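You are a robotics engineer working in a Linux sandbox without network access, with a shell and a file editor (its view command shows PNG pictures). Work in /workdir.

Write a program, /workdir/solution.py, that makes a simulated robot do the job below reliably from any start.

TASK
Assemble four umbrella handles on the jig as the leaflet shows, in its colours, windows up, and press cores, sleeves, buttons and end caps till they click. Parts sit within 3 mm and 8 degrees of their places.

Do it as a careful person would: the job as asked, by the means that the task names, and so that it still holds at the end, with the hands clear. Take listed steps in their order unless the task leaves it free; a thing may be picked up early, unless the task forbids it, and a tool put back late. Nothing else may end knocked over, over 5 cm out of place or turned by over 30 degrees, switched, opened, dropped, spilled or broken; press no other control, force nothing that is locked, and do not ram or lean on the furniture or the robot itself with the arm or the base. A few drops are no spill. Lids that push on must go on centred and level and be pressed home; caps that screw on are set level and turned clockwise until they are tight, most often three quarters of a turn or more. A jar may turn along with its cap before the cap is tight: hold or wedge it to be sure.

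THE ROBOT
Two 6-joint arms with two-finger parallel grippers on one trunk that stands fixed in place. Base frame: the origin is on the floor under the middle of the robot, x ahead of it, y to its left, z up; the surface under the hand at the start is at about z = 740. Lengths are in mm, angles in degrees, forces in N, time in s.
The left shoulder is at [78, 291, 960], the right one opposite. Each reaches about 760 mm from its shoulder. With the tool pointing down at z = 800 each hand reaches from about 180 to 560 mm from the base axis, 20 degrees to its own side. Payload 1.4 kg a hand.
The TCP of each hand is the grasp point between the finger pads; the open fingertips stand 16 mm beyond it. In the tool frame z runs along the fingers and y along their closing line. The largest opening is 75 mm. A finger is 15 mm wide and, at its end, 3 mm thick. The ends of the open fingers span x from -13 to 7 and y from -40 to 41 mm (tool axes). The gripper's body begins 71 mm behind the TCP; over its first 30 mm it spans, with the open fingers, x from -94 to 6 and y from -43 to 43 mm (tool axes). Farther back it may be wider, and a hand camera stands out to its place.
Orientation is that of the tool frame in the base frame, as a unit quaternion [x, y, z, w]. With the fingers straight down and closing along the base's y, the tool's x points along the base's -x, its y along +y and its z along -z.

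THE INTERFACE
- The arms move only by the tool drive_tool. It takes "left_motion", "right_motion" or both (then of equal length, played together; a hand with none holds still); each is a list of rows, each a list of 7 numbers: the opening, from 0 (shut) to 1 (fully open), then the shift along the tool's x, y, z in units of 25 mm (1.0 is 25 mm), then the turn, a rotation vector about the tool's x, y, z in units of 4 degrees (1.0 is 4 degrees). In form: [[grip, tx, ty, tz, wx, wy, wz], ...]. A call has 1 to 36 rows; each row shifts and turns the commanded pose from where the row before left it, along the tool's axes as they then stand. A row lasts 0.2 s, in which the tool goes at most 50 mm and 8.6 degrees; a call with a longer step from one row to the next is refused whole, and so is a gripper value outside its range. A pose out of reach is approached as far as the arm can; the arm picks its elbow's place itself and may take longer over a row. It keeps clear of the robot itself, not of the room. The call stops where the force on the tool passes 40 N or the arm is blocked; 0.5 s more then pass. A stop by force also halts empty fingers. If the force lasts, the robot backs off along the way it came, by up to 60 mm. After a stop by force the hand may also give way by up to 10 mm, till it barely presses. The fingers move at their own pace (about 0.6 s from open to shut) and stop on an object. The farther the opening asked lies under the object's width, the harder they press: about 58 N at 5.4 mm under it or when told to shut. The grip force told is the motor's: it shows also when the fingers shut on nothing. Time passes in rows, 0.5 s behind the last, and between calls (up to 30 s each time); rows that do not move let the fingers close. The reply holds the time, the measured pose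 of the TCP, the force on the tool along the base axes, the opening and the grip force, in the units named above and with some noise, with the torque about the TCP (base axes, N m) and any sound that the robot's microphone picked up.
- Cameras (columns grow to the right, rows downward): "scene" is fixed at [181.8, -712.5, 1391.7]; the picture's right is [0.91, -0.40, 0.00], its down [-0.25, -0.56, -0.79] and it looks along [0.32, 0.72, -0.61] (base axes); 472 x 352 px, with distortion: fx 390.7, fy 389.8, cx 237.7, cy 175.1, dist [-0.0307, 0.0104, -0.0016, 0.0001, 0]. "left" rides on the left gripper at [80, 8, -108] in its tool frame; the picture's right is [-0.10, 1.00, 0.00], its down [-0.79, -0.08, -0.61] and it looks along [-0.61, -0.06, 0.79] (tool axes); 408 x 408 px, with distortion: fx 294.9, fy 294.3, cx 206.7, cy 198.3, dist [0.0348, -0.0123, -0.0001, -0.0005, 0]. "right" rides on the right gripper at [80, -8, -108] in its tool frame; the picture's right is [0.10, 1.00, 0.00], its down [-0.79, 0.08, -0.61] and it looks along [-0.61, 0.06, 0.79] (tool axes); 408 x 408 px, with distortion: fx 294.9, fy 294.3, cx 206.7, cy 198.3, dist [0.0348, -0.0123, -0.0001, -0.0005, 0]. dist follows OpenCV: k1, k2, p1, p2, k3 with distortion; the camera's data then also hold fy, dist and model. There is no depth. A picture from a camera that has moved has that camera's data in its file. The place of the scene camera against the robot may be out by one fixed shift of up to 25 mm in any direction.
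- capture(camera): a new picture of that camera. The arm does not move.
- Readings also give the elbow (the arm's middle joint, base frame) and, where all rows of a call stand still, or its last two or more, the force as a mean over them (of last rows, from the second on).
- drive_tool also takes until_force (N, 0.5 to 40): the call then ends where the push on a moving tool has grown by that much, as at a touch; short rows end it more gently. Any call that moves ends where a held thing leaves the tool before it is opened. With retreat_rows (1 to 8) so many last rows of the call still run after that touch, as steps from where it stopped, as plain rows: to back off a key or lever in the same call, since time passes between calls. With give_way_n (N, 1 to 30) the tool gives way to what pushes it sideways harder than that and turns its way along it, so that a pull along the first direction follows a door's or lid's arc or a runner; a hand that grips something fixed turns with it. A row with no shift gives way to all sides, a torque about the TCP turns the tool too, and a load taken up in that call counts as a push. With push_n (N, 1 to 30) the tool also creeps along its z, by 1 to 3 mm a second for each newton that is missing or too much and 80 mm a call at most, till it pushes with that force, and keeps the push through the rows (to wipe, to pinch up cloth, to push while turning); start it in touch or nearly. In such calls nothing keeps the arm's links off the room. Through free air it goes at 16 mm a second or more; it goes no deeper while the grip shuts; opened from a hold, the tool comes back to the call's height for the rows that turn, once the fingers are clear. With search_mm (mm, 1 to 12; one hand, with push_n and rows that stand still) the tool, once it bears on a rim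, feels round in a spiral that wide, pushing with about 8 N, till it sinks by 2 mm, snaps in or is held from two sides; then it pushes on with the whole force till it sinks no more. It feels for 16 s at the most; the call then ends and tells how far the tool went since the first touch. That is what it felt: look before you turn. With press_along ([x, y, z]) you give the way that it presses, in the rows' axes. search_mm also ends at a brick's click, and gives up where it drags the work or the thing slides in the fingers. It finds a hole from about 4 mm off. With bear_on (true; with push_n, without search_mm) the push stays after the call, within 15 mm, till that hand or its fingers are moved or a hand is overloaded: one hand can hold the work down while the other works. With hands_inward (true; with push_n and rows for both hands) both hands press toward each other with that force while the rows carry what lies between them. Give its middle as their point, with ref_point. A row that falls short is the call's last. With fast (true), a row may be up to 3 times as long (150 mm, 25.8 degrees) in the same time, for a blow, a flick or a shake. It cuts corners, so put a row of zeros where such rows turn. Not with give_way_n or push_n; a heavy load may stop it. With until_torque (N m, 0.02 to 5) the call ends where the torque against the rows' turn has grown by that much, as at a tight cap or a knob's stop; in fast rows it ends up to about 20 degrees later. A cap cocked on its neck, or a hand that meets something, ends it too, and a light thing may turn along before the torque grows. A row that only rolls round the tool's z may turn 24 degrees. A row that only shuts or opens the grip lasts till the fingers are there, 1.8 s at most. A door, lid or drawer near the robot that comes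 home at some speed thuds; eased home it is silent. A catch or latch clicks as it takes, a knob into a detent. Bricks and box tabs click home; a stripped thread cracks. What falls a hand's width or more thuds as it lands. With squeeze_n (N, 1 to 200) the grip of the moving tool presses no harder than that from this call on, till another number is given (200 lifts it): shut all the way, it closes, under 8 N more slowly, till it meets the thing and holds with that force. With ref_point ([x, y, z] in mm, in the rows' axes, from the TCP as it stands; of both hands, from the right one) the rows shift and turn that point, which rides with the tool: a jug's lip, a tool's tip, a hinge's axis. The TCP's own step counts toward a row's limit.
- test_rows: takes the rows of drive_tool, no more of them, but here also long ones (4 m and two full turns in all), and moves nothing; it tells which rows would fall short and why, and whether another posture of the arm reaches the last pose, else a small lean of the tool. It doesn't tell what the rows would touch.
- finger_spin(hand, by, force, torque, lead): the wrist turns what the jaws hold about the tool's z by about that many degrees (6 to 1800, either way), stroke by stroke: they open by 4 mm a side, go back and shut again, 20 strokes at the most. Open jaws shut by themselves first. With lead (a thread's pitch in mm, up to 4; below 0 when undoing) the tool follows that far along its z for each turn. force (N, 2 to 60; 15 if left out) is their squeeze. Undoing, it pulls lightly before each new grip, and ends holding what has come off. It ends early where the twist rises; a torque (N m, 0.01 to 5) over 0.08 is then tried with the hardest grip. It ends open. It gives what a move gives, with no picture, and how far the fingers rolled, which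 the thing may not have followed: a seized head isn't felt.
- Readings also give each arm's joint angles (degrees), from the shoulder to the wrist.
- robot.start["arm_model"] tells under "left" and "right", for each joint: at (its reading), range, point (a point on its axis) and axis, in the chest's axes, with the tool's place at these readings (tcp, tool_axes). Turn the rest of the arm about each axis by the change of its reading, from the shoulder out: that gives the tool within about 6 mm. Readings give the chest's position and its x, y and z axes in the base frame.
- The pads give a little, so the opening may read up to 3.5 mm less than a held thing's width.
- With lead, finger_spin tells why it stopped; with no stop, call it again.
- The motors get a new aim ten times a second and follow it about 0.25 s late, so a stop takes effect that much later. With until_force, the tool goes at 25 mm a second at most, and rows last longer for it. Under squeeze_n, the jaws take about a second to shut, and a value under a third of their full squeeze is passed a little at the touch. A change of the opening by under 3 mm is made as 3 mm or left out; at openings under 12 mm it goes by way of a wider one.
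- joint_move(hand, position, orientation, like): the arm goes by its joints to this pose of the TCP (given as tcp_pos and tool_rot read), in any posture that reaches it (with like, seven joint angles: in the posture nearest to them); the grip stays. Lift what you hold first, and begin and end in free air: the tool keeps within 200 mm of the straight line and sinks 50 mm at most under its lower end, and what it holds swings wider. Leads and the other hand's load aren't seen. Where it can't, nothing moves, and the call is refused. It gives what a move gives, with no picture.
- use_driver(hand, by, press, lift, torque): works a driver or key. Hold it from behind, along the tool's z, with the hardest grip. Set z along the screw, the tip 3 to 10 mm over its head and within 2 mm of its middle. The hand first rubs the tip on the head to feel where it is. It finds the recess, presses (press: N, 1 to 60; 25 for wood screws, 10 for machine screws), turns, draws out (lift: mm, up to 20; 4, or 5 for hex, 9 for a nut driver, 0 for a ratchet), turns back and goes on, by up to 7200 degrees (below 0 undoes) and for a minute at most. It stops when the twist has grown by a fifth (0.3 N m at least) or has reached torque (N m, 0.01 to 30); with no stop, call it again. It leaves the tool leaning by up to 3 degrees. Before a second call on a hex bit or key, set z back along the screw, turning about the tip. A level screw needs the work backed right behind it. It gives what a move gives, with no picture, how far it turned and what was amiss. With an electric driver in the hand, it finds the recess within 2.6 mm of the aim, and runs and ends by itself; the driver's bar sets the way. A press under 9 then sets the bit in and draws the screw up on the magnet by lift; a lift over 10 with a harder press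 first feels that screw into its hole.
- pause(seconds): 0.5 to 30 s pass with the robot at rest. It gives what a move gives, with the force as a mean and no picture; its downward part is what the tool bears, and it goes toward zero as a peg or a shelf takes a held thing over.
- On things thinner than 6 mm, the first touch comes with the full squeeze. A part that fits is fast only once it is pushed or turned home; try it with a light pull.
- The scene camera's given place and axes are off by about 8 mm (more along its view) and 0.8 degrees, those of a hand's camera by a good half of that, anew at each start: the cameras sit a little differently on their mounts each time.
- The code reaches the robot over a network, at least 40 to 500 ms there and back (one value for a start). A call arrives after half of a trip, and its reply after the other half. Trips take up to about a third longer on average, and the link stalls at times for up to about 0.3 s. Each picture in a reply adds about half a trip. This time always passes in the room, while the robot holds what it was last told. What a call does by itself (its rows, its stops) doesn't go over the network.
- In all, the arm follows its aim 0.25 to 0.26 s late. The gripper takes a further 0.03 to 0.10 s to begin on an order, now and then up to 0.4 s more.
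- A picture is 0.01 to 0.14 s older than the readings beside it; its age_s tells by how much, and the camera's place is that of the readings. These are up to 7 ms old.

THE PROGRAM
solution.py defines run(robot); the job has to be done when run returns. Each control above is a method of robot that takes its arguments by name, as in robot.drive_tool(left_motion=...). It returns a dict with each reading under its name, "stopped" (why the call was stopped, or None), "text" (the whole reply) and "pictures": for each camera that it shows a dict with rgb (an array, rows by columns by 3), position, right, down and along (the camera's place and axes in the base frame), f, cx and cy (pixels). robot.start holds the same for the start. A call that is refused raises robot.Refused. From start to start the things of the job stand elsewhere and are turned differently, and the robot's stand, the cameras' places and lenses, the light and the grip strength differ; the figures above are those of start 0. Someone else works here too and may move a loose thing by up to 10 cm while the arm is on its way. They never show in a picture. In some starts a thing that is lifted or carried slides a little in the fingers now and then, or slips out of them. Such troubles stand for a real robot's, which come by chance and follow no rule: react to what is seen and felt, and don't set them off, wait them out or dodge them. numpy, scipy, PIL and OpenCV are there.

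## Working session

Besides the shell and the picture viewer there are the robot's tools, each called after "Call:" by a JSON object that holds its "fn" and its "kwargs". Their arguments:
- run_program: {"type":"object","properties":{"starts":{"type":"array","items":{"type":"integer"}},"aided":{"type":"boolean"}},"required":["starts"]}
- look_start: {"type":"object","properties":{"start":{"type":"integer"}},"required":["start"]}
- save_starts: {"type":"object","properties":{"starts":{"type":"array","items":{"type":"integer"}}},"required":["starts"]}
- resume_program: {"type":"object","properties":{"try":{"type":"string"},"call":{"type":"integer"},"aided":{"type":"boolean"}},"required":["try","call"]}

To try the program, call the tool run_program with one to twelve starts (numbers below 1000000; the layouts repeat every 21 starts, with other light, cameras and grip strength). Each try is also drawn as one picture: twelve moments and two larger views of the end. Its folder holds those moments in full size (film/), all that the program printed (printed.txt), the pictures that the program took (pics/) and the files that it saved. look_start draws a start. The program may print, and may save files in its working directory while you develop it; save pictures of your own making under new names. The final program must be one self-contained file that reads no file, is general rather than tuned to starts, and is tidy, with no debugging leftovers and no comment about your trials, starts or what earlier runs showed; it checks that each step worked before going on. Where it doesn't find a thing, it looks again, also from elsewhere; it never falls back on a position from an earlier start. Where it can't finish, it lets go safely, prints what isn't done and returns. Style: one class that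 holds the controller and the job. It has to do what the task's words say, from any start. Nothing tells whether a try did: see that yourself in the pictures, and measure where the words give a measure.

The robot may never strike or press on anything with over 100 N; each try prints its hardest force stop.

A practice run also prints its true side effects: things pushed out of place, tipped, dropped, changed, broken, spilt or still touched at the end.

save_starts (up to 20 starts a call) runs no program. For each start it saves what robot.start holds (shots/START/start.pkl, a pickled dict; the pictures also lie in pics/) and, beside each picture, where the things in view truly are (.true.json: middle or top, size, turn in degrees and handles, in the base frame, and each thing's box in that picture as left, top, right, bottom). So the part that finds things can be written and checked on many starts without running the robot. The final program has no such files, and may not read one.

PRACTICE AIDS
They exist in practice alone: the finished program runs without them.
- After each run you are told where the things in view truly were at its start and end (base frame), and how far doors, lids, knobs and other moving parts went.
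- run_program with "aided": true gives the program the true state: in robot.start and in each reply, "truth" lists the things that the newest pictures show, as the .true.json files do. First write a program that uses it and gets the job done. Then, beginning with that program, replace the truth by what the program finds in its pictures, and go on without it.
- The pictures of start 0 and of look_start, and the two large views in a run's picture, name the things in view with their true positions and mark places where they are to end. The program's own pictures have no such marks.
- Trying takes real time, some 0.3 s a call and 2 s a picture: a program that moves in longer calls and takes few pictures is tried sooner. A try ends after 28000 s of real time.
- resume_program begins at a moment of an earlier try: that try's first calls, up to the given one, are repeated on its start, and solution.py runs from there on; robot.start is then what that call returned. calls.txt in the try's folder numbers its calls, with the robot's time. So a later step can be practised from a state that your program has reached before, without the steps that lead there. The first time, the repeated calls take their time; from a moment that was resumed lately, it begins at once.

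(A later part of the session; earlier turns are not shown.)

```bash
cd /workdir && cat src/e_move.py src/f_plan.py
```

```text
    def links(self, hand):
        arm = self.arms[hand]
        return arm.joints - flex(arm.command - arm.joints)

    def strain(self, hand, joints, force):
        """How far the commands have to lead the joints for the tool to push with a force (base axes)."""
        pose, jacobian = forward(hand, joints)
        return np.degrees(np.degrees(jacobian[:3].T @ pose[:3, :3].T @ force) / 1000 / STIFFNESS)

    def steer(self, hand, goals, pace=1., share=1., **options):
        """Takes the links through joint angles: each command leads by the friction of the way its joint goes."""
        now, commands = self.links(hand), []
        lead = np.clip(self.arms[hand].command - now, *FRICTION[::-1])
        for goal in goals:
            moves = np.abs(goal - now) > .04
            lag = FRICTION.mean(0) + share * np.sign(goal - now) * (FRICTION[0] - FRICTION.mean(0))
            fresh = np.where(moves, lag + flex(lag), lead)
            if pace < .5 and np.abs(fresh - lead).max() > .4:
                commands.append((now + .85 * fresh + .15 * lead, 1.))
            now, lead = np.where(moves, goal, now), fresh
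            commands.append((now + lead, pace))
        return self.drive({hand: commands}, 1, **options)

    def step(self, hand, steps):
        """Turns some links by a little, and learns how much lead that took."""
        arm, start, way = self.arms[hand], self.links(hand), np.sign(steps)
        lag = base = np.where(way > 0, *arm.step_lag)
        for _ in range(2):
            lag = base + STEP_GAIN * np.clip(start + steps + flex(lag) - arm.joints, -1, 1)
        lag = np.where(way == 0, np.clip(arm.command - arm.joints, *(.9 * STEP_LAG[::-1])), lag)
        command = start + steps + flex(lag) + lag
        if self.drive({hand: [(command + way * KICK, 1.), (command, 1.)]}):
            raise RuntimeError('the arm met something on its way')
        short = start + steps - self.links(hand)
        arm.step_lag = np.clip(arm.step_lag + .4 * short * (way * [[1], [-1]] > 0), STEP_LAG - .35, STEP_LAG + .35)

    def route(self, hand, poses, step=12.):
        """The joint angles along straight lines from where the tool is through these poses."""
        points = [self.tool(hand)]
        for goal in poses:
            start = points[-1]
            way = untwist(inv(start) @ goal)
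            count = int(max(norm(way[:3]), 3 * norm(way[3:])) / step) + 1
            points += [start @ twist(way * (i + 1) / count) for i in range(count)]
        goals, room = self.angles(hand, np.array(points[1:]))
        if room.min() < -8:
            raise RuntimeError('a pose is out of reach')
        return goals

    def move(self, hand, poses, pace=1., **options):
        """Moves the tool along straight lines through free air."""
        if self.steer(hand, self.route(hand, poses, max(45 * pace, 6)), pace, share=.9 if pace < .5 else .6, **options):
            raise RuntimeError('the arm met something on its way')

    def lowest(self, hand, pose):
        arm = self.arms[hand]
        points = [hand_points(arm.gap)] + ([apply(arm.grip, solid) for solid in arm.held.kind.shape.solids] if arm.held else [])
        return apply(pose, np.vstack(points))[:, 2].min()

    def travel(self, hand, goal):
        """Goes to a pose over the top of everything on the table."""
        start = self.tool(hand)
        up, over = (shift(z=max(0, SAFE_HEIGHT - self.lowest(hand, pose))) @ pose for pose in (start, goal))
        ends = self.angles(hand, np.array([up, over]))[0]
        count = int(np.abs(ends[1] - ends[0]).max() / 7) + 1
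        poses = []
        for part in np.arange(1, count) / count:
            pose = up @ inv(forward(hand, ends[0])[0]) @ forward(hand, ends[0] + part * (ends[1] - ends[0]))[0]
            pose[2, 3] = up[2, 3] + part * (over[2, 3] - up[2, 3])
            poses.append(pose)
        poses = [up] * int(up[2, 3] > start[2, 3] + 3) + poses + [over] + [goal] * int(over[2, 3] > goal[2, 3])
        self.move(hand, poses)

    def settle(self, hand, goal, tolerance, point=np.eye(4), tries=6):
        """Brings a frame that rides with the tool to a goal, moving only the joints that help; gives the miss."""
        arm, tolerance = self.arms[hand], np.array(tolerance, float)
        for attempt in range(tries + 1):
            miss = untwist(inv(self.tool(hand) @ point) @ goal) / tolerance
            if norm(miss) < 1 or attempt == tries:
                return norm(miss)
            jacobian = adjoint(inv(point)) @ forward(hand, arm.joints)[1] / tolerance[:, None]
            options = []
            for chosen in np.array(list(product((0, 1), repeat=6))[1:]):
                slopes = jacobian * chosen
                steps = np.linalg.solve(slopes.T @ slopes + .05 * np.eye(6), slopes.T @ miss) * chosen
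                options.append((norm(miss - slopes @ steps) ** 2 + .4 * norm(slopes * SCATTER) ** 2, steps))
            self.step(hand, min(options, key=lambda option: option[0])[1])

    def press(self, hand, direction, most=26.):
        """Pushes ever harder without moving the hand, till the part clicks; tells whether it did."""
        arm, start = self.arms[hand], self.tool(hand)
        command, strain = arm.command, self.strain(hand, arm.joints, direction)
        most = min(most, MOST_LAG / np.abs(strain).max())
        for force in np.minimum(np.r_[1.5, 4, np.arange(8, most + 4, 4)], most):
            stop = self.drive({hand: [(command + force * strain, .6)]})
            clicked = 'snap' in str(self.reply.get('heard'))
            if stop or clicked or norm(self.tool(hand)[:3, 3] - start[:3, 3]) > 12:
                break
        self.drive({hand: [(self.links(hand) + FRICTION.mean(0), 1.)]})
        return clicked

    def set_fingers(self, hand, opening, **options):
        self.arms[hand].opening = opening
        self.drive({hand: []}, 1, **options)
        return self.arms[hand].gap

    # ------------------------------------------------------------------------------ choosing grasps

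    def seat(self, kind, slot, back=0.):
        return self.jig @ shift(y=PEGS[slot]) @ shift(*(kind.seat - back * kind.way))

    def surroundings(self, skip=()):
        """Everything known to stand on the table, but the things to skip."""
        placed = [(thing.pose, thing.kind.shape) for thing in self.things
                  if thing.slot is None and not any(thing is other for other in skip)]
        return combine(placed + self.fixtures + [(self.jig, self.work)])

    @staticmethod
    def distance(points, scene):
        """How far points are from the table and from a scene's solids."""
        flat = points.reshape(-1, 3).astype(np.float32)
        gaps = flat[:, 2] - TABLE
        for planes, solid in zip(scene.planes.astype(np.float32), scene.solids):
            near = ((flat > solid.min(0) - 15) & (flat < solid.max(0) + 15)).all(1)
            gaps[near] = np.minimum(gaps[near], (flat[near] @ planes[:, :3].T + planes[:, 3]).max(1))
        return gaps.reshape(points.shape[:-1])

    def crowding(self, pose, opening, scene):
        """The cost of how near to other things the hand comes at a pose."""
        points = hand_points(opening)
        worst = (self.distance(apply(pose, points), scene) - np.minimum(.06 * (16 - points[:, 2]), 6)).min()
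        return np.inf if worst < .2 else .25 * max(0, 3.5 - worst) ** 2

    def awkwardness(self, hand, poses):
        """The cost of tool poses for an arm: near its limits, near the trunk, or leaning sideways."""
        room = np.minimum(self.angles(hand, poses)[1], self.angles(hand, shift(z=45) @ poses)[1] + 4)
        near = np.maximum(170 - poses[..., 0, :] @ (95, 0, -120, 1), 0)
        cost = (np.maximum(14 - room, 0) / 8) ** 2 + (near / 25) ** 2 + (poses[..., 2, 1] / .33) ** 2
        low = np.minimum(poses[..., 2, :] @ (100, 0, -116, 1), poses[..., 2, :] @ (-94, 0, -68, 1)) < TABLE + 5
        return np.where((room < 1) | low | (poses[..., 2, 2] > -.4), np.inf, cost)

    def plan(self, thing, targets, extra=0., final=False, pose=None):
        """The cheapest way to take a thing to one of the target poses, or None."""
        kind, scene = thing.kind, self.surroundings([thing])
        numbers = np.flatnonzero(kind.final == final)
        options = []
        for hand, symmetry in product(HANDS, kind.symmetries):
            start = (thing.pose if pose is None else pose) @ symmetry
            costs = kind.costs[numbers] + self.awkwardness(hand, start @ kind.grasps[numbers])
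            usable = numbers[np.isfinite(costs)]
            costs = costs[np.isfinite(costs)] + self.awkwardness(hand, targets[:, None] @ kind.grasps[usable]) + np.reshape(extra, (-1, 1))
            for column, number in enumerate(usable):
                options += [Record(cost=costs[row, column], hand=hand, symmetry=symmetry, start=start, target=targets[row],
                                   grasp=kind.grasps[number], width=kind.widths[number])
                            for row in np.argsort(costs[:, column])[:2] if np.isfinite(costs[row, column])]
        best = None
        for option in sorted(options, key=lambda option: option.cost)[:600]:
            if best and option.cost > best.cost:
                break
            cost, option.opening = min((self.crowding(option.start @ option.grasp, option.width + play, scene) + (14 - play) / 5,
                                        option.width + play) for play in (14, 8))
            if np.isfinite(cost):
                raised = shift(z=4 if final else 0) @ option.target @ option.grasp
                option.cost += cost + self.crowding(raised, option.width + 8, scene)
                if np.isfinite(option.cost) and (best is None or option.cost < best.cost):
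                    best = option
        return best
```

```bash
cd /workdir && cat src/g_handle.py solution.py dev/ex.py build.py
```

```text
    # ------------------------------------------------------------------------------ handling parts

    def blockers(self, view, skip):
        """The planes of the held part and of the loose things near the camera, in its frame."""
        arm, planes = self.arms[view.hand], [np.zeros((0, 20, 4))]
        for thing in self.things:
            if thing is not skip and thing.slot is None:
                pose = inv(arm.camera) @ arm.grip if thing is arm.held else inv(view.pose) @ thing.pose
                if norm(pose[:3, 3]) < 260:
                    planes.append(thing.kind.shape.planes @ inv(pose))
        return np.vstack(planes)

    def locate(self, thing, view):
        """Corrects a thing's pose by a view; gives the fit's quality."""
        guess, doubt = inv(view.pose) @ thing.pose, thing.doubt + spread(.7, .3)
        reach = min(30, 2.5 * np.sqrt(np.trace(doubt[:3, :3])) * view.lens['f'] / guess[2, 3])
        result = fit(sharpen(view, *thing.kind.contrast), thing.kind.shape, guess, doubt, self.blockers(view, thing), reach,
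                     (3, 2, 1.4, 1, 1))
        thing.pose, thing.doubt = view.pose @ result.pose, inv(inv(doubt) + result.information / 4)
        return result.quality

    def check_grip(self, view, doubt):
        """Corrects where the held part sits in the fingers; gives the fit's quality."""
        arm = self.arms[view.hand]
        result = fit(sharpen(view, *arm.held.kind.contrast), arm.held.kind.shape, inv(arm.camera) @ arm.grip, doubt,
                     reach=5, widths=(2.5, 2, 1.4, 1, 1))
        arm.grip = arm.camera @ result.pose
        return result.quality

    def pick(self, thing, plan):
        hand, arm = plan.hand, self.arms[plan.hand]
        thing.pose, thing.doubt = thing.pose @ plan.symmetry, adjoint(inv(plan.symmetry)) @ thing.doubt @ adjoint(inv(plan.symmetry)).T
        arm.opening = min(75, plan.width + 30)
        self.travel(hand, shift(z=55) @ thing.pose @ plan.grasp)
        self.locate(thing, self.look(hand))
        self.move(hand, [shift(z=26) @ thing.pose @ plan.grasp], .4)
        self.locate(thing, self.look(hand))
        arm.opening = plan.opening
        self.move(hand, [shift(z=2) @ thing.pose @ plan.grasp], .2)
        self.locate(thing, self.look(hand))
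        self.settle(hand, thing.pose @ plan.grasp, (1.2, 1, .8, 2.5, 2.5, 2.5))
        self.set_fingers(hand, 0)
        arm.held, arm.grip = thing, inv(self.tool(hand)) @ thing.pose
        arm.grip[1, 3] = 0
        self.move(hand, [shift(z=35) @ self.tool(hand)], .3)
        self.check_grip(self.look(hand), spread(1, 2.5))

    def sight(self, hand):
        """Measures the held part and the jig in one picture."""
        view = self.look(hand)
        self.check_grip(view, spread(.4, .8))
        return self.sight_jig(view, self.blockers(view, None))

    def remaining(self, hand, slot):
        """The twist from the seat to the held part."""
        arm = self.arms[hand]
        return untwist(inv(self.seat(arm.held.kind, slot)) @ self.tool(hand) @ arm.grip)

    def line_up(self, hand, slot, offset=(0, 0, 0)):
        """Brings the held part's nose right before its mate."""
        arm = self.arms[hand]
        kind, aside = arm.held.kind, shift(*offset)
        nose = shift(*kind.way * kind.nose)
        for back in (kind.entry + 9, kind.entry + 3.5):
            self.move(hand, [self.seat(kind, slot, back) @ aside @ inv(arm.grip)], .25)
            self.sight(hand)
        for _ in range(2):
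            self.settle(hand, self.seat(kind, slot, kind.entry + 2.5) @ aside @ nose, kind.tolerance, arm.grip @ nose)
            self.sight(hand)

    def slide(self, hand, slot, back):
        """Moves the held part straight on toward its seat."""
        arm = self.arms[hand]
        now = self.tool(hand) @ arm.grip
        length = -self.remaining(hand, slot)[:3] @ arm.held.kind.way - back
        way = self.jig[:3, :3] @ arm.held.kind.way
        return self.steer(hand, self.route(hand, [shift(*way * length) @ now @ inv(arm.grip)], 4), .1)

    def let_go(self, hand, play=9):
        arm = self.arms[hand]
        arm.held.pose, arm.held = self.tool(hand) @ arm.grip, None
        self.set_fingers(hand, arm.gap + play)

    def note_mounted(self, thing, slot):
        thing.slot = slot
        self.work = combine([(np.eye(4), self.work), (shift(y=PEGS[slot]) @ shift(*thing.kind.seat), thing.kind.shape)])
import sys,os;sys.path.insert(0,'/workdir/dev')
from ex import *
def one(s,name,slot):
    kind=s.kinds[name]; T=np.array([s.seat(kind,slot,kind.short)]); t0=time.time()
    P=[(s.plan(th,T,final=True),th) for th in s.things if th.kind is kind and th.slot is None]; P=[p for p in P if p[0]]
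    if not P: print('NO PLAN',name,slot); return False
    plan,th=min(P,key=lambda p:p[0].cost+(norm(p[1].pose[:2,3]-s.jig[:2,3])>110)); h=plan.hand; a=s.arms[h]
    print('==',name,slot,h,'cost %.1f'%plan.cost,untwist(plan.grasp@DOWN),th.pose[:3,3],'cpu %.1f'%(time.time()-t0),'call',s.robot.n)
    o='left' if h=='right' else 'right'
    if s.tool(o)[2,3]<920: s.park(o)
    s.pick(th,plan)
    s.travel(h,shift(z=12)@s.seat(kind,slot,kind.clear)@inv(a.grip)); s.sight(h)
    if kind.way[0]: s.move(h,[s.seat(kind,slot,kind.clear)@inv(a.grip)],.3)
    s.line_up(h,slot); p=s.seat(kind,slot)[:3,3]; tr=lambda:s.near_truth(name,p)
    print('  lined',s.remaining(h,slot),tr()); s.save('%s%d'%(name,slot))
    for back in sorted({kind.entry-4,(kind.entry+kind.short)/2,kind.short},reverse=True)+[kind.short-1]:
        st=s.slide(h,slot,back); s.look(h); s.keep('in_'+name); print('  slid %.1f'%back,st,s.remaining(h,slot),tr())
    if kind.way[0]:
        ok=s.press(h,s.jig[:3,0]); s.look(h); print('  pressed',s.remaining(h,slot),tr())
    s.let_go(h); s.look(h); s.keep('open_'+name); print('  open',tr())
    s.move(h,[shift(z=30)@s.tool(h)],.3); v=s.look(h); s.keep('after_'+name); print('  after',tr())
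    if name=='button':
        s.set_fingers(h,0); R=frame(s.tool(h)[:3,:3]); at=lambda z:pinch(R,s.seat(kind,slot,z+4.2)[:3,3])
        s.move(h,[at(5)],.25); s.settle(h,at(4),(1,1,1.5,3,3,3)); s.move(h,[at(-1)],.1); print('  tip',s.tool(h)[:3,3]-at(0)[:3,3])
        s.press(h,-s.jig[:3,2]);  print('  tip',s.tool(h)[:3,3]-at(0)[:3,3]); a.opening=50; s.move(h,[shift(z=35)@s.tool(h)],.3); s.look(h); s.keep('after_button'); print('  after',tr())
    s.note_mounted(th,slot); return True
def run(robot):
    s=X(robot); s.setup(); s.true_things(int(os.getcwd().split('start')[-1]) if 'start' in os.getcwd() else 0); s.save('setup')
    for slot in (3,):
        for name in s.kinds:
            if not one(s,name,slot): break
    s.save('end')
import sys;sys.path.insert(0,'/workdir/dev')
from dv import *
S={'left':1,'right':-1}
def polar(h,r,az,z,p,roll=0): return tool_at(h,60+r*np.cos(np.radians(az)),S[h]*(300+r*np.sin(np.radians(az))),z,p,roll*S[h])
def quiet(): sys.stdout=open('out.txt','w',buffering=1)
class Proxy:
    """counts calls, keeps truth"""
    def __init__(s,r): s.r=r; s.n=0; s.start=r.start; s.Refused=r.Refused; s.truth=r.start.get('truth') or []; s.all=list(s.truth)
    def __getattr__(s,k):
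        f=getattr(s.r,k)
        def g(**a):
            s.n+=1; r=f(**a)
            if k=='capture' and r.get('truth'):
                s.truth=r['truth']
                for t in s.truth: s.all=[o for o in s.all if not(o['name']==t['name'] and norm(np.subtract(t['centre'],o['centre']))<10)]+[t]
            if k!='capture':
                tx=r['text']
                ex=[l for l in tx.split('\n') if l and not l.startswith(('time_s','left_','right_','chest','truth','right joints allow','left joints allow','stops so far'))]
                ks=[k for k in r if not k.startswith(('time_s','left','right','chest','truth','stop','text','pictures'))]
                if ex or ks: print('   [%d] REPLY'%s.n,ex,ks)
            return r
        return g
class X(Assembler):
    def __init__(s,robot):
        quiet(); Assembler.__init__(s,Proxy(robot)); s.last=None; s.npic=0; s.log=[]
    def read(s,r):
        Assembler.read(s,r)
        if hasattr(s,'log'): s.log.append(dict(n=s.robot.n,t=r['time_s'],**{h:(a.command.copy(),a.joints.copy(),a.step_lag.copy(),r[h+'_force']) for h,a in s.arms.items()}))
        return r
    def snap(s,h,name,view=None):
        v=view or s.look(h); a=s.arms[h]
        pickle.dump(dict(pic=v.lens,h=h,gap=a.gap,c=a.command,q=a.joints,truth=s.robot.truth,pose=v.pose,camera=a.camera,jig=s.jig,grip=a.grip,table=a.table,n=s.robot.n),open('cap_%03d_%s.pkl'%(s.npic,name),'wb')); s.npic+=1
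        return v
    def save(s,name):
        d={k:v for k,v in s.__dict__.items() if k not in('robot','reply','last','log','view')}; d['_all']=s.robot.all; d['_n']=s.robot.n
        pickle.dump(d,open('state_%s.pkl'%name,'wb')); pickle.dump(s.log,open('log.pkl','wb')); print('STATE',name,'call',s.robot.n,'t',s.reply['time_s'])
    @classmethod
    def restore(cls,robot,f):
        quiet(); s=cls.__new__(cls); s.last=None; d=load(f); s.robot=Proxy(robot); s.robot.all=d.pop('_all'); s.robot.n=d.pop('_n'); s.__dict__.update(d); s.log=[]; s.reply={'time_s':0}
        K=part_kinds()
        for k in K: s.kinds[k].__dict__.update(K[k].__dict__)
        return s
    def setup(s):
        for h in HANDS: s.take_command(h,polar(h,270,0,980,0))
        V={h:[] for h in HANDS}
        for k,(r,az,z,p) in enumerate([(230,-28,930,-12),(230,15,930,-12),(370,20,940,0),(470,0,950,18),(370,-22,940,0)]):
            s.drive({h:[(inverse(h,polar(h,r,az,z,p))[0],1)] for h in HANDS},1)
            for h in HANDS: V[h].append(s.look(h))
        s.drive({h:[(inverse(h,polar(h,260,25,950,0))[0],1)] for h in HANDS},1)
        for h in HANDS:
            s.calibrate_camera(h,V[h]); s.balance_colours(h,V[h]); ok=False
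            for x,y,z,p,yaw in [(400,-10,900,-10,None),(470,-40,850,20,None),(450,50,860,25,0),(380,20,840,25,0),(500,20,900,20,None)]:
                if h=='left': y=140-y
                if s.angles(h,tool_at(h,x,y,z,p,yaw=yaw))[1]<0: continue
                s.travel(h,tool_at(h,x,y,z,p,yaw=yaw)); v=s.look(h)
                r=s.sight_jig(v) if ok else s.find_jig(v); ok|=r; print(h,'jig',r,'%.2f'%(s.last.quality if s.last else 0),untwist(s.jig))
            s.park(h)
    def settle(s,h,*a,**k):
        n=s.robot.n; r=Assembler.settle(s,h,*a,**k); print('   settle %.2f in %d'%(r,s.robot.n-n)); return r
    def press(s,h,*a,**k):
        n=s.robot.n; r=Assembler.press(s,h,*a,**k); print('   press',r,'in',s.robot.n-n-1); return r
    def park(s,h): s.travel(h,polar(h,260,25,950,0))
    def true_things(s,n):
        import json
        T=[]
        for t in sum([json.load(open(f))['things'] for f in glob.glob(f'/workdir/shots/{n%21}/pics/*.true.json')],[])+s.robot.all:
            if 'holder' not in t['name'] and not any(t['name']==o['name'] and norm(np.subtract(t['centre'],o['centre']))<5 for o in T): T.append(t)
        caps=np.array(sorted([t['centre'] for t in T if t['name']=='end cap'],key=lambda c:c[1])); J=s.jig[:3,3]; off=np.array([J[0]-round((J[0]-20)/50)*50-20,J[1]-round((J[1]-20)/50)*50-20,0])
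        for t in T:
            k=t['name'].split()[-1]; yaw=t['yaw']+(180 if k in('core','sleeve') else 0)
            if k=='cap':
                if len(caps)<2: continue
                d=caps[-1]-caps[0]; yaw=np.degrees(np.arctan2(-d[0],d[1]))
            P=shift(*t['centre']+off)@turn('z',yaw)@shift(-5*(k=='core'))
            if k in('catch','button') and t['tilt'] not in(0,180): continue
            s.things.append(Record(kind=s.kinds[k],colour=t['name'].split()[0],pose=P,doubt=spread([5,5,2],[1,1,3]),slot=None))
    def look(s,h):
        s.view=Assembler.look(s,h); return s.view
    def keep(s,name,**k):
        v=s.view; a=s.arms[v.hand]; s.npic+=1
        pickle.dump(dict(pic=v.lens,h=v.hand,gap=a.gap,truth=s.robot.truth,pose=v.pose,camera=a.camera,jig=s.jig,grip=a.grip,table=a.table,n=s.robot.n,**k),open('cap_%03d_%s.pkl'%(s.npic,name),'wb'))
    def locate(s,th,v):
        P=th.pose; q=Assembler.locate(s,th,v); print('   locate %s Q %.2f'%(th.kind.name,q),untwist(inv(P)@th.pose)); s.keep('loc_'+th.kind.name,thing=th.pose); return q
    def check_grip(s,v,d):
        a=s.arms[v.hand]; P=a.grip; q=Assembler.check_grip(s,v,d); print('   grip gap %.1f Q %.2f'%(a.gap,q),untwist(inv(P)@a.grip)); s.keep('grip_'+a.held.kind.name); return q
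    def sight_jig(s,v,b=None):
        P=inv(v.pose)@s.jig; s.last=None; r=Assembler.sight_jig(s,v,b); print('   jig',r,'Q %.2f'%(s.last.quality if s.last else 0),untwist(inv(P)@inv(v.pose)@s.jig)); return r
    def near_truth(s,name,p):
        T=[t for t in s.robot.truth if t['name'].endswith(name) and norm(t['centre']-p)<45]
        return [(t['centre'],t['yaw'],t['tilt']) for t in T]
    def rel(s,h,T=None): return untwist(inv(s.jig if T is None else T)@s.tool(h)@s.arms[h].grip)
    def tr(s,name):
        p=s.jig[:3,3]; return [(t['centre'],t['yaw'],t['tilt']) for t in s.robot.truth if t['name'].endswith(name) and abs(t['centre'][0]-p[0]+50)<90 and abs(t['centre'][1]-p[1])<170]
import glob,sys
src=''.join(open(f).read() for f in sorted(glob.glob('/workdir/src/[a-z]_*.py')))
open('/workdir/dev/prog.py','w').write(src.rstrip()+'\n')
if 'final' in sys.argv: open('/workdir/solution.py','w').write(src.rstrip()+'\n')
```

Call:
{"fn": "run_program", "kwargs": {"starts": [0,3,6,12], "aided": true}}

```text
start 0: the program ran to its end; ended at 243 s after 234 calls; force stops 0; side effects: none; picture: runs/016_start0/film.png
truly, at the start (base frame, mm): beige catch middle [616.0, 19.0, 753.0], turned 52.0 degrees; beige catch middle [355.0, -44.0, 753.0], turned -135.0 degrees; beige catch middle [635.0, -330.0, 753.0], turned -26.0 degrees; beige catch middle [497.0, 8.0, 761.0], turned 150.0 degrees; sprung core middle [351.0, -144.0, 767.0], turned 177.0 degrees; sprung core middle [348.0, -206.0, 767.0], turned 177.0 degrees; sprung core middle [345.0, -268.0, 767.0], turned 177.0 degrees; sprung core middle [341.0, -330.0, 767.0], turned 177.0 degrees; black grip sleeve middle [336.0, 396.0, 770.0], turned 167.0 degrees; blue grip sleeve middle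 [363.0, 517.0, 770.0], turned 167.0 degrees; pink grip sleeve middle [349.0, 456.0, 770.0], turned 167.0 degrees; teal grip sleeve middle [322.0, 335.0, 770.0], turned 167.0 degrees; red button middle [415.0, -322.0, 744.0], turned -58.0 degrees; white button middle [357.0, -4.0, 744.0], turned 171.0 degrees; black button middle [412.0, -166.0, 744.0], turned 124.0 degrees; yellow button middle [431.0, 58.0, 744.0], turned -56.0 degrees
truly, at the end (base frame, mm): beige catch middle [616.0, 19.0, 753.0], turned 52.0 degrees; beige catch middle [467.0, -11.0, 754.0], turned -171.0 degrees; beige catch middle [635.0, -330.0, 753.0], turned -26.0 degrees; beige catch middle [484.0, 22.0, 754.0], turned 128.0 degrees; sprung core middle [483.0, -50.0, 782.0], turned 91.0 degrees; sprung core middle [348.0, -206.0, 767.0], turned -3.0 degrees; sprung core middle [345.0, -268.0, 767.0], turned -3.0 degrees; sprung core middle [341.0, -330.0, 767.0], turned -3.0 degrees; black grip sleeve middle [448.0, -47.0, 773.0], turned 173.0 degrees; red button middle [494.0, -50.0, 798.0], turned -1.0 degrees; white button middle [357.0, -4.0, 744.0], turned 171.0 degrees; black button middle [412.0, -166.0, 744.0], turned 124.0 degrees; yellow button middle [431.0, 58.0, 744.0], turned -56.0 degrees; end cap middle [591.0, 263.0, 770.0], turned -142.0 degrees; end cap middle [579.0, 387.0, 770.0], turned -142.0 degrees; end cap middle [585.0, 325.0, 770.0], turned -142.0 degrees

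start 3: the program crashed; ended at 62 s after 50 calls; force stops 0; side effects: none; picture: runs/016_start3/film.png
truly, at the start (base frame, mm): beige catch middle [382.0, -437.0, 753.0], turned -85.0 degrees; beige catch middle [486.0, -165.0, 753.0], turned 92.0 degrees; beige catch middle [287.0, -27.0, 753.0], turned 81.0 degrees; beige catch middle [378.0, -124.0, 753.0], turned 81.0 degrees; sprung core middle [309.0, -106.0, 767.0], turned 175.0 degrees; sprung core middle [303.0, -168.0, 767.0], turned 175.0 degrees; sprung core middle [297.0, -230.0, 767.0], turned 175.0 degrees; sprung core middle [291.0, -291.0, 767.0], turned 175.0 degrees; black grip sleeve middle [277.0, 247.0, 770.0], turned -178.0 degrees; blue grip sleeve middle [273.0, 371.0, 770.0], turned -178.0 degrees; pink grip sleeve middle [275.0, 309.0, 770.0], turned -178.0 degrees; teal grip sleeve middle [279.0, 185.0, 770.0], turned -178.0 degrees; red button middle [440.0, -94.0, 752.0], turned -6.0 degrees; white button middle [525.0, -135.0, 744.0], turned 97.0 degrees; black button middle [211.0, -330.0, 744.0], turned 62.0 degrees; yellow button middle [511.0, -423.0, 744.0], turned 164.0 degrees
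truly, at the end (base frame, mm): beige catch middle [382.0, -437.0, 753.0], turned -85.0 degrees; beige catch middle [486.0, -165.0, 753.0], turned 92.0 degrees; beige catch middle [287.0, -27.0, 753.0], turned 81.0 degrees; beige catch middle [378.0, -124.0, 753.0], turned 81.0 degrees; sprung core middle [312.0, -106.0, 767.0], turned -95.0 degrees; sprung core middle [303.0, -169.0, 767.0], turned 175.0 degrees; sprung core middle [297.0, -230.0, 767.0], turned 175.0 degrees; sprung core middle [291.0, -292.0, 767.0], turned 175.0 degrees; black grip sleeve middle [277.0, 247.0, 770.0], turned -178.0 degrees; blue grip sleeve middle [273.0, 371.0, 770.0], turned -178.0 degrees; pink grip sleeve middle [275.0, 309.0, 770.0], turned -178.0 degrees; teal grip sleeve middle [279.0, 185.0, 770.0], turned -178.0 degrees; red button middle [440.0, -94.0, 752.0], turned -6.0 degrees; white button middle [525.0, -135.0, 744.0], turned 97.0 degrees; black button middle [211.0, -330.0, 744.0], turned 62.0 degrees; yellow button middle [511.0, -423.0, 744.0], turned 164.0 degrees
Traceback (most recent call last):
  File "solution.py", line 31, in run
    if not one(s,name,slot): break
           ~~~^^^^^^^^^^^^^
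  File "solution.py", line 11, in one
    s.pick(th,plan)
    ~~~~~~^^^^^^^^^
  File "/workdir/dev/prog.py", line 1035, in pick
    self.move(hand, [shift(z=35) @ self.tool(hand)], .3)
    ~~~~~~~~~^^^^^^^^^^^^^^^^^^^^^^^^^^^^^^^^^^^^^^^^^^^
  File "/workdir/dev/prog.py", line 875, in move
    raise RuntimeError('the arm met something on its way')
RuntimeError: the arm met something on its way

start 6: the program ran to its end; ended at 311 s after 245 calls; force stops 0; side effects: none; picture: runs/016_start6/film.png
truly, at the start (base frame, mm): beige catch middle [285.0, -432.0, 753.0], turned 160.0 degrees; beige catch middle [614.0, -215.0, 753.0], turned 101.0 degrees; beige catch middle [350.0, 148.0, 753.0], turned 65.0 degrees; beige catch middle [242.0, -58.0, 753.0], turned 148.0 degrees; sprung core middle [320.0, -139.0, 767.0], turned -180.0 degrees; sprung core middle [320.0, -201.0, 767.0], turned -180.0 degrees; sprung core middle [320.0, -263.0, 767.0], turned -180.0 degrees; sprung core middle [320.0, -325.0, 767.0], turned -180.0 degrees; black grip sleeve middle [266.0, 342.0, 770.0], turned 174.0 degrees; blue grip sleeve middle [278.0, 465.0, 770.0], turned 174.0 degrees; pink grip sleeve middle [272.0, 404.0, 770.0], turned 174.0 degrees; teal grip sleeve middle [260.0, 280.0, 770.0], turned 174.0 degrees; red button middle [214.0, -207.0, 744.0], turned -72.0 degrees; white button middle [225.0, -133.0, 744.0], turned 170.0 degrees; black button middle [260.0, -10.0, 744.0], turned 13.0 degrees; yellow button middle [256.0, -351.0, 744.0], turned -152.0 degrees
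truly, at the end (base frame, mm): beige catch middle [444.0, -50.0, 786.0], turned -180.0 degrees; beige catch middle [614.0, -215.0, 753.0], turned 101.0 degrees; beige catch middle [350.0, 148.0, 753.0], turned 65.0 degrees; beige catch middle [242.0, -58.0, 753.0], turned 148.0 degrees; sprung core middle [433.0, -50.0, 782.0], turned 91.0 degrees; sprung core middle [320.0, -201.0, 767.0], turned 1.0 degrees; black grip sleeve middle [266.0, 342.0, 770.0], turned 176.0 degrees; blue grip sleeve middle [416.0, -50.0, 780.0], turned -165.0 degrees; pink grip sleeve middle [272.0, 404.0, 770.0], turned 176.0 degrees; teal grip sleeve middle [260.0, 280.0, 770.0], turned 176.0 degrees; red button middle [214.0, -207.0, 744.0], turned -72.0 degrees; white button middle [225.0, -133.0, 744.0], turned 170.0 degrees; black button middle [260.0, -10.0, 744.0], turned 13.0 degrees; end cap middle [429.0, 372.0, 770.0], turned -159.0 degrees; end cap middle [454.0, 493.0, 770.0], turned -159.0 degrees; end cap middle [442.0, 432.0, 770.0], turned -159.0 degrees

start 12: the program crashed; ended at 200 s after 187 calls; force stops 0; side effects: none; picture: runs/016_start12/film.png
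truly, at the start (base frame, mm): beige catch middle [575.0, -197.0, 753.0], turned 142.0 degrees; beige catch middle [366.0, -456.0, 753.0], turned 2.0 degrees; beige catch middle [589.0, -323.0, 753.0], turned -167.0 degrees; beige catch middle [574.0, -435.0, 753.0], turned 30.0 degrees; sprung core middle [337.0, -95.0, 767.0], turned -173.0 degrees; sprung core middle [344.0, -157.0, 767.0], turned -173.0 degrees; sprung core middle [352.0, -218.0, 767.0], turned -173.0 degrees; sprung core middle [359.0, -280.0, 767.0], turned -173.0 degrees; black grip sleeve middle [343.0, 300.0, 770.0], turned 175.0 degrees; blue grip sleeve middle [353.0, 423.0, 770.0], turned 175.0 degrees; pink grip sleeve middle [348.0, 361.0, 770.0], turned 175.0 degrees; teal grip sleeve middle [337.0, 238.0, 770.0], turned 175.0 degrees; red button middle [299.0, -426.0, 744.0], turned 81.0 degrees; white button middle [251.0, -173.0, 744.0], turned 39.0 degrees; black button middle [487.0, -34.0, 752.0], turned 4.0 degrees; yellow button middle [261.0, -232.0, 744.0], turned -96.0 degrees
truly, at the end (base frame, mm): beige catch middle [575.0, -197.0, 753.0], turned 142.0 degrees; beige catch middle [494.0, -99.0, 786.0], turned 0.0 degrees; beige catch middle [589.0, -323.0, 753.0], turned -167.0 degrees; beige catch middle [574.0, -435.0, 753.0], turned 30.0 degrees; sprung core middle [483.0, -100.0, 782.0], turned -90.0 degrees; sprung core middle [344.0, -157.0, 767.0], turned -173.0 degrees; sprung core middle [352.0, -218.0, 767.0], turned -173.0 degrees; sprung core middle [359.0, -280.0, 767.0], turned -173.0 degrees; black grip sleeve middle [343.0, 300.0, 770.0], turned 175.0 degrees; blue grip sleeve middle [437.0, -98.0, 766.0], turned 180.0 degrees; pink grip sleeve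 middle [348.0, 361.0, 770.0], turned 175.0 degrees; teal grip sleeve middle [337.0, 238.0, 770.0], turned 175.0 degrees; red button middle [299.0, -426.0, 744.0], turned 81.0 degrees; white button middle [251.0, -173.0, 744.0], turned 39.0 degrees; black button middle [487.0, -34.0, 752.0], turned 4.0 degrees; yellow button middle [261.0, -232.0, 744.0], turned -96.0 degrees
Traceback (most recent call last):
  File "solution.py", line 31, in run
    if not one(s,name,slot): break
           ~~~^^^^^^^^^^^^^
  File "solution.py", line 10, in one
    if s.tool(o)[2,3]<920: s.park(o)
                           ~~~~~~^^^
  File "/workdir/dev/ex.py", line 62, in park
    def park(s,h): s.travel(h,polar(h,260,25,950,0))
                   ~~~~~~~~^^^^^^^^^^^^^^^^^^^^^^^^^
  File "/workdir/dev/prog.py", line 894, in travel
    self.move(hand, poses)
    ~~~~~~~~~^^^^^^^^^^^^^
  File "/workdir/dev/prog.py", line 874, in move
    if self.steer(hand, self.route(hand, poses, max(45 * pace, 6)), pace, share=.9 if pace < .5 else .6, **options):
                        ~~~~~~~~~~^^^^^^^^^^^^^^^^^^^^^^^^^^^^^^^^
  File "/workdir/dev/prog.py", line 869, in route
    raise RuntimeError('a pose is out of reach')
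RuntimeError: a pose is out of reach
```

```bash
cd /workdir && cat runs/016_start0/out.txt | cut -c1-220
```

```text
left jig True 0.76 [520.51  67.81 781.8    0.    -0.     0.45]
   jig True Q 0.68 [ 3.25 -1.23 -0.94 -0.3   0.33  0.17]
left jig True 0.68 [519.97  67.3  781.75  -0.    -0.    -0.23]
   jig True Q 0.65 [-0.17 -1.57  0.9  -0.37 -0.24 -0.01]
left jig True 0.65 [518.67  66.47 781.74  -0.01  -0.    -0.41]
   jig True Q 0.63 [-0.05 -1.02 -0.33 -0.06 -0.09  0.  ]
left jig True 0.63 [518.21  66.67 781.69  -0.01  -0.01  -0.28]
   jig True Q 0.76 [ 0.68  0.2   0.37 -0.04 -0.11  0.06]
left jig True 0.76 [518.16  66.82 781.69  -0.01  -0.01  -0.25]
right jig True 0.73 [521.68  66.09 781.7   -0.01  -0.    -0.11]
   jig True Q 0.73 [ 0.61  0.92  2.42  0.12 -0.25  0.08]
right jig True 0.73 [521.7   66.43 781.68  -0.01  -0.    -0.02]
   jig True Q 0.70 [-0.1   0.66 -1.18  0.07  0.13 -0.03]
right jig True 0.70 [520.98  65.89 781.64  -0.01  -0.01  -0.19]
STATE setup call 36 t 44.3
== core 3 left cost 0.0 [  2.43   0.     4.29   0.   -30.     0.  ] [ 346.99 -147.85  767.  ] cpu 0.1 call 36
   locate core Q 0.53 [-0.36 -2.16  3.08 -0.38 -0.03  0.3 ]
   locate core Q 0.49 [-0.17  0.53  0.43  0.04  0.34  0.26]
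   locate core Q 0.52 [-0.33  0.61  0.69  0.07  0.41  0.3 ]
   settle 0.56 in 2
   grip gap 33.2 Q 0.46 [-1.57 -0.16  0.39  1.14  0.07 -0.81]
   grip gap 33.2 Q 0.46 [-0.08  0.06  0.06  0.16  0.06  0.14]
   jig True Q 0.69 [-0.13 -1.28  1.42 -0.29 -0.08  0.07]
   grip gap 33.2 Q 0.46 [-0.1  -0.11  0.02 -0.24  0.37 -0.37]
   jig True Q 0.68 [-0.21  1.42 -0.09  0.08  0.06  0.15]
   grip gap 33.2 Q 0.45 [-0.09 -0.07  0.06 -0.13  0.22 -0.29]
   jig True Q 0.70 [-0.01 -0.57  0.08 -0.08 -0.02 -0.04]
   settle 0.96 in 4
   grip gap 33.2 Q 0.45 [-0.13 -0.01  0.07 -0.16 -0.02 -0.07]
   jig True Q 0.70 [-0.61 -0.83 -0.2  -0.02  0.06 -0.1 ]
   settle 3.62 in 6
   grip gap 33.2 Q 0.45 [-0.11 -0.    0.05 -0.04  0.04  0.06]
   jig True Q 0.70 [-0.26 -0.83 -0.06 -0.08 -0.01 -0.06]
  lined [-14.03  -0.21  -1.24  -0.49   0.21  -0.27] [([469.0, -50.0, 780.0], 123.0, 91)]
STATE core3 call 66 t 74.8
  slid 5.0 None [-5.3   0.68 -0.36 -0.16  0.24 -0.38] [([477.0, -50.0, 781.0], 124.0, 91)]
  slid 4.5 None [-2.43  0.6   0.02 -0.32  0.17 -0.21] [([480.0, -50.0, 781.0], 124.0, 91)]
  slid 0.0 None [-1.15  0.81  0.06 -0.18  0.69 -0.4 ] [([482.0, -50.0, 781.0], 113.0, 91)]
  slid -1.0 None [-1.18  0.91  0.51 -0.19  1.1  -0.88] [([482.0, -50.0, 781.0], 99.0, 90)]
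   [81] REPLY ['heard: snap'] ['heard']
   press True in 7
  pressed [ 0.63  0.65  0.73 -0.25  1.3  -0.59] [([483.0, -50.0, 782.0], 90.0, 90)]
  open [([483.0, -50.0, 782.0], 90.0, 90)]
  after [([483.0, -50.0, 782.0], 90.0, 90)]
== catch 3 right cost 0.0 [ -1.33   0.    16.01   0.   -15.     0.  ] [355.98 -48.11 753.  ] cpu 0.1 call 87
   locate catch Q 0.59 [-1.37  3.55  0.38 -0.25 -0.14  0.35]
   locate catch Q 0.57 [-0.57 -0.67 -0.23  0.34 -0.82 -0.94]
   locate catch Q 0.51 [ 0.21 -0.51 -0.01 -0.11 -0.2  -0.2 ]
   settle 0.60 in 1
   grip gap 21.3 Q 0.54 [-0.27 -0.01 -0.22 -0.39 -2.72  0.2 ]
   grip gap 21.3 Q 0.51 [-0.06 -0.02  0.05 -0.01 -0.01  0.27]
   jig True Q 0.75 [-7.66  2.77  4.3   0.11  0.21  0.52]
   grip gap 21.3 Q 0.50 [ 0.38 -0.07  0.12  0.15 -1.1   0.26]
   jig True Q 0.71 [-0.9   1.5  -0.63 -0.12 -0.12  0.2 ]
   grip gap 21.3 Q 0.49 [ 0.07  0.03 -0.11  0.14 -0.83  0.24]
   jig True Q 0.72 [-1.66  1.23  0.43 -0.06 -0.03  0.14]
   settle 0.85 in 2
   grip gap 21.3 Q 0.53 [ 0.2  -0.06  0.23 -0.11  0.58  0.28]
   jig True Q 0.71 [-0.06 -0.35 -0.2  -0.06 -0.04 -0.04]
   settle 0.60 in 0
   grip gap 21.3 Q 0.56 [-0.   -0.04 -0.02 -0.08  0.21  0.09]
   jig True Q 0.70 [ 0.09 -0.05  0.19 -0.01 -0.04 -0.02]
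  lined [-0.02 -0.28 25.01  0.07  0.36  0.48] [([494.0, -50.0, 808.0], 180.0, 6)]
STATE catch3 call 108 t 117.4
  slid 19.0 None [ 0.28 -1.25 22.56  0.1   0.36  0.42] [([493.0, -50.0, 806.0], 180.0, 6)]
  slid 17.2 None [ 0.77 -1.64 22.42  0.21  0.16  0.38] [([493.0, -50.0, 806.0], 180.0, 5)]
  slid 11.5 None [ 0.95 -1.87 22.4   0.27  0.07  0.35] [([493.0, -50.0, 806.0], 180.0, 5)]
  slid 10.5 None [ 0.88 -1.72 22.46  0.32  0.03  0.38] [([493.0, -50.0, 806.0], 180.0, 5)]
  open [([503.0, -47.0, 800.0], 109.0, 88)]
  after [([502.0, -47.0, 800.0], 106.0, 89)]
== sleeve 3 left cost 0.0 [-10.57   0.     4.29   0.   -30.     0.  ] [336.98 391.89 770.  ] cpu 0.1 call 120
   locate sleeve Q 0.59 [-4.17  0.73  0.68  0.01  0.61 -0.22]
   locate sleeve Q 0.61 [-0.86  0.18  0.35  0.03  0.17 -0.08]
   locate sleeve Q 0.59 [-0.12 -0.14  0.15 -0.32 -0.32 -0.05]
   settle 0.79 in 4
   grip gap 38.1 Q 0.46 [-1.79  0.2   0.1   0.02  1.59  0.01]
   grip gap 38.1 Q 0.35 [-0.58  0.38  0.38 -0.62 -1.93  0.97]
   jig False Q 0.43 [ 0.  0.  0. -0. -0.  0.]
   grip gap 38.1 Q 0.56 [-0.27 -0.43  0.68  0.7  -1.71 -1.1 ]
   jig False Q 0.36 [ 0.  0. -0.  0. -0.  0.]
   grip gap 38.1 Q 0.57 [-0.25  0.02  0.25 -0.13 -0.09 -0.01]
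   jig False Q 0.37 [ 0.  0.  0.  0.  0. -0.]
   settle 2.33 in 6
   grip gap 38.1 Q 0.61 [-0.09  0.04  0.06  0.26 -0.09  0.14]
   jig False Q 0.28 [ 0. -0.  0.  0.  0.  0.]
   settle 1.41 in 6
   grip gap 38.1 Q 0.61 [-0.13  0.03  0.11  0.17  0.22 -0.07]
   jig False Q 0.30 [ 0.  0.  0. -0. -0. -0.]
  lined [-31.9   -0.01   1.31  -1.3    1.92  -0.42] [([436.0, -51.0, 781.0], 48.0, 89)]
STATE sleeve3 call 155 t 164.9
  slid 25.6 None [-29.04   0.36   2.7   -0.78   2.59  -0.67] [([439.0, -50.0, 783.0], 27.0, 88)]
  slid 14.8 None [-29.41   1.72   4.59   0.42   5.33  -1.97] [([438.0, -49.0, 785.0], -3.0, 85)]
  slid 0.0 None [-30.     3.95   8.4    2.57  10.6   -3.79] [([437.0, -47.0, 789.0], -15.0, 80)]
  slid -1.0 None [-15.72   2.83   8.71   2.79  13.46  -3.35] [([451.0, -48.0, 789.0], -13.0, 79)]
   press False in 8
  pressed [-15.37   2.26   8.44   2.73  13.93  -3.33] [([451.0, -48.0, 789.0], -13.0, 79)]
  open [([450.0, -47.0, 775.0], 166.0, 100)]
  after [([450.0, -47.0, 775.0], 166.0, 100)]
== button 3 right cost 0.0 [ -1.33   0.    16.71   0.   -15.     0.  ] [ 415.98 -326.11  744.  ] cpu 0.1 call 177
   locate button Q 0.94 [-1.12 -7.96 -1.13  0.4   0.74 -0.36]
   locate button Q 0.84 [ 0.02 -0.33 -0.69  0.37  1.22  0.2 ]
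   locate button Q 0.90 [ 0.8  -0.33 -0.65  0.26  0.31  0.58]
   settle 0.51 in 3
   grip gap 10.1 Q 0.83 [-0.62 -0.1   0.54 -0.14 -2.25  0.89]
   grip gap 10.1 Q 0.74 [-0.24 -0.05 -0.27  0.05  0.07  0.03]
   jig False Q 0.53 [ 0.  0.  0. -0.  0. -0.]
   grip gap 10.1 Q 0.75 [-0.    0.06 -0.05  0.01 -0.11  0.09]
   jig False Q 0.54 [ 0. -0.  0. -0.  0.  0.]
   grip gap 10.1 Q 0.73 [ 0.07 -0.02  0.03  0.08 -0.07  0.05]
   jig True Q 0.55 [-0.94  1.28 -0.7  -0.05  0.    0.11]
   settle 2.13 in 6
   grip gap 10.1 Q 0.74 [-0.06 -0.   -0.15  0.06 -0.03  0.07]
   jig True Q 0.57 [-0.33  0.19 -0.26 -0.08  0.02 -0.04]
   settle 0.51 in 3
   grip gap 10.1 Q 0.76 [ 0.07  0.01 -0.02  0.08  0.28  0.12]
   jig True Q 0.56 [ 0.42 -0.11  0.12 -0.04 -0.08 -0.03]
  lined [-0.11 -0.39  8.28  0.99  0.84 -0.01] [([494.0, -50.0, 808.0], -1.0, 179)]
STATE button3 call 207 t 220.4
  slid 2.8 None [0.71 0.06 2.88 1.15 0.52 0.02] [([494.0, -50.0, 802.0], -1.0, 179)]
  slid 1.5 None [ 1.52 -0.13  1.95  1.22  0.37 -0.05] [([495.0, -50.0, 800.0], -1.0, 179)]
  slid 0.0 None [ 0.41 -0.48 -0.77  1.06  0.63 -0.02] [([494.0, -50.0, 798.0], -1.0, 179)]
  slid -1.0 None [ 0.41 -0.46 -0.91  1.07  0.62 -0.02] [([494.0, -50.0, 798.0], -1.0, 179)]
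  open [([494.0, -50.0, 798.0], -1.0, 179)]
  after [([494.0, -50.0, 798.0], -1.0, 179)]
   settle 0.78 in 1
  tip [1.43 0.83 2.11]
   press False in 8
  tip [ 1.64 -0.74 -2.12]
  after [([494.0, -50.0, 798.0], -1.0, 179)]
NO PLAN cap 3
STATE end call 234 t 242.8
```

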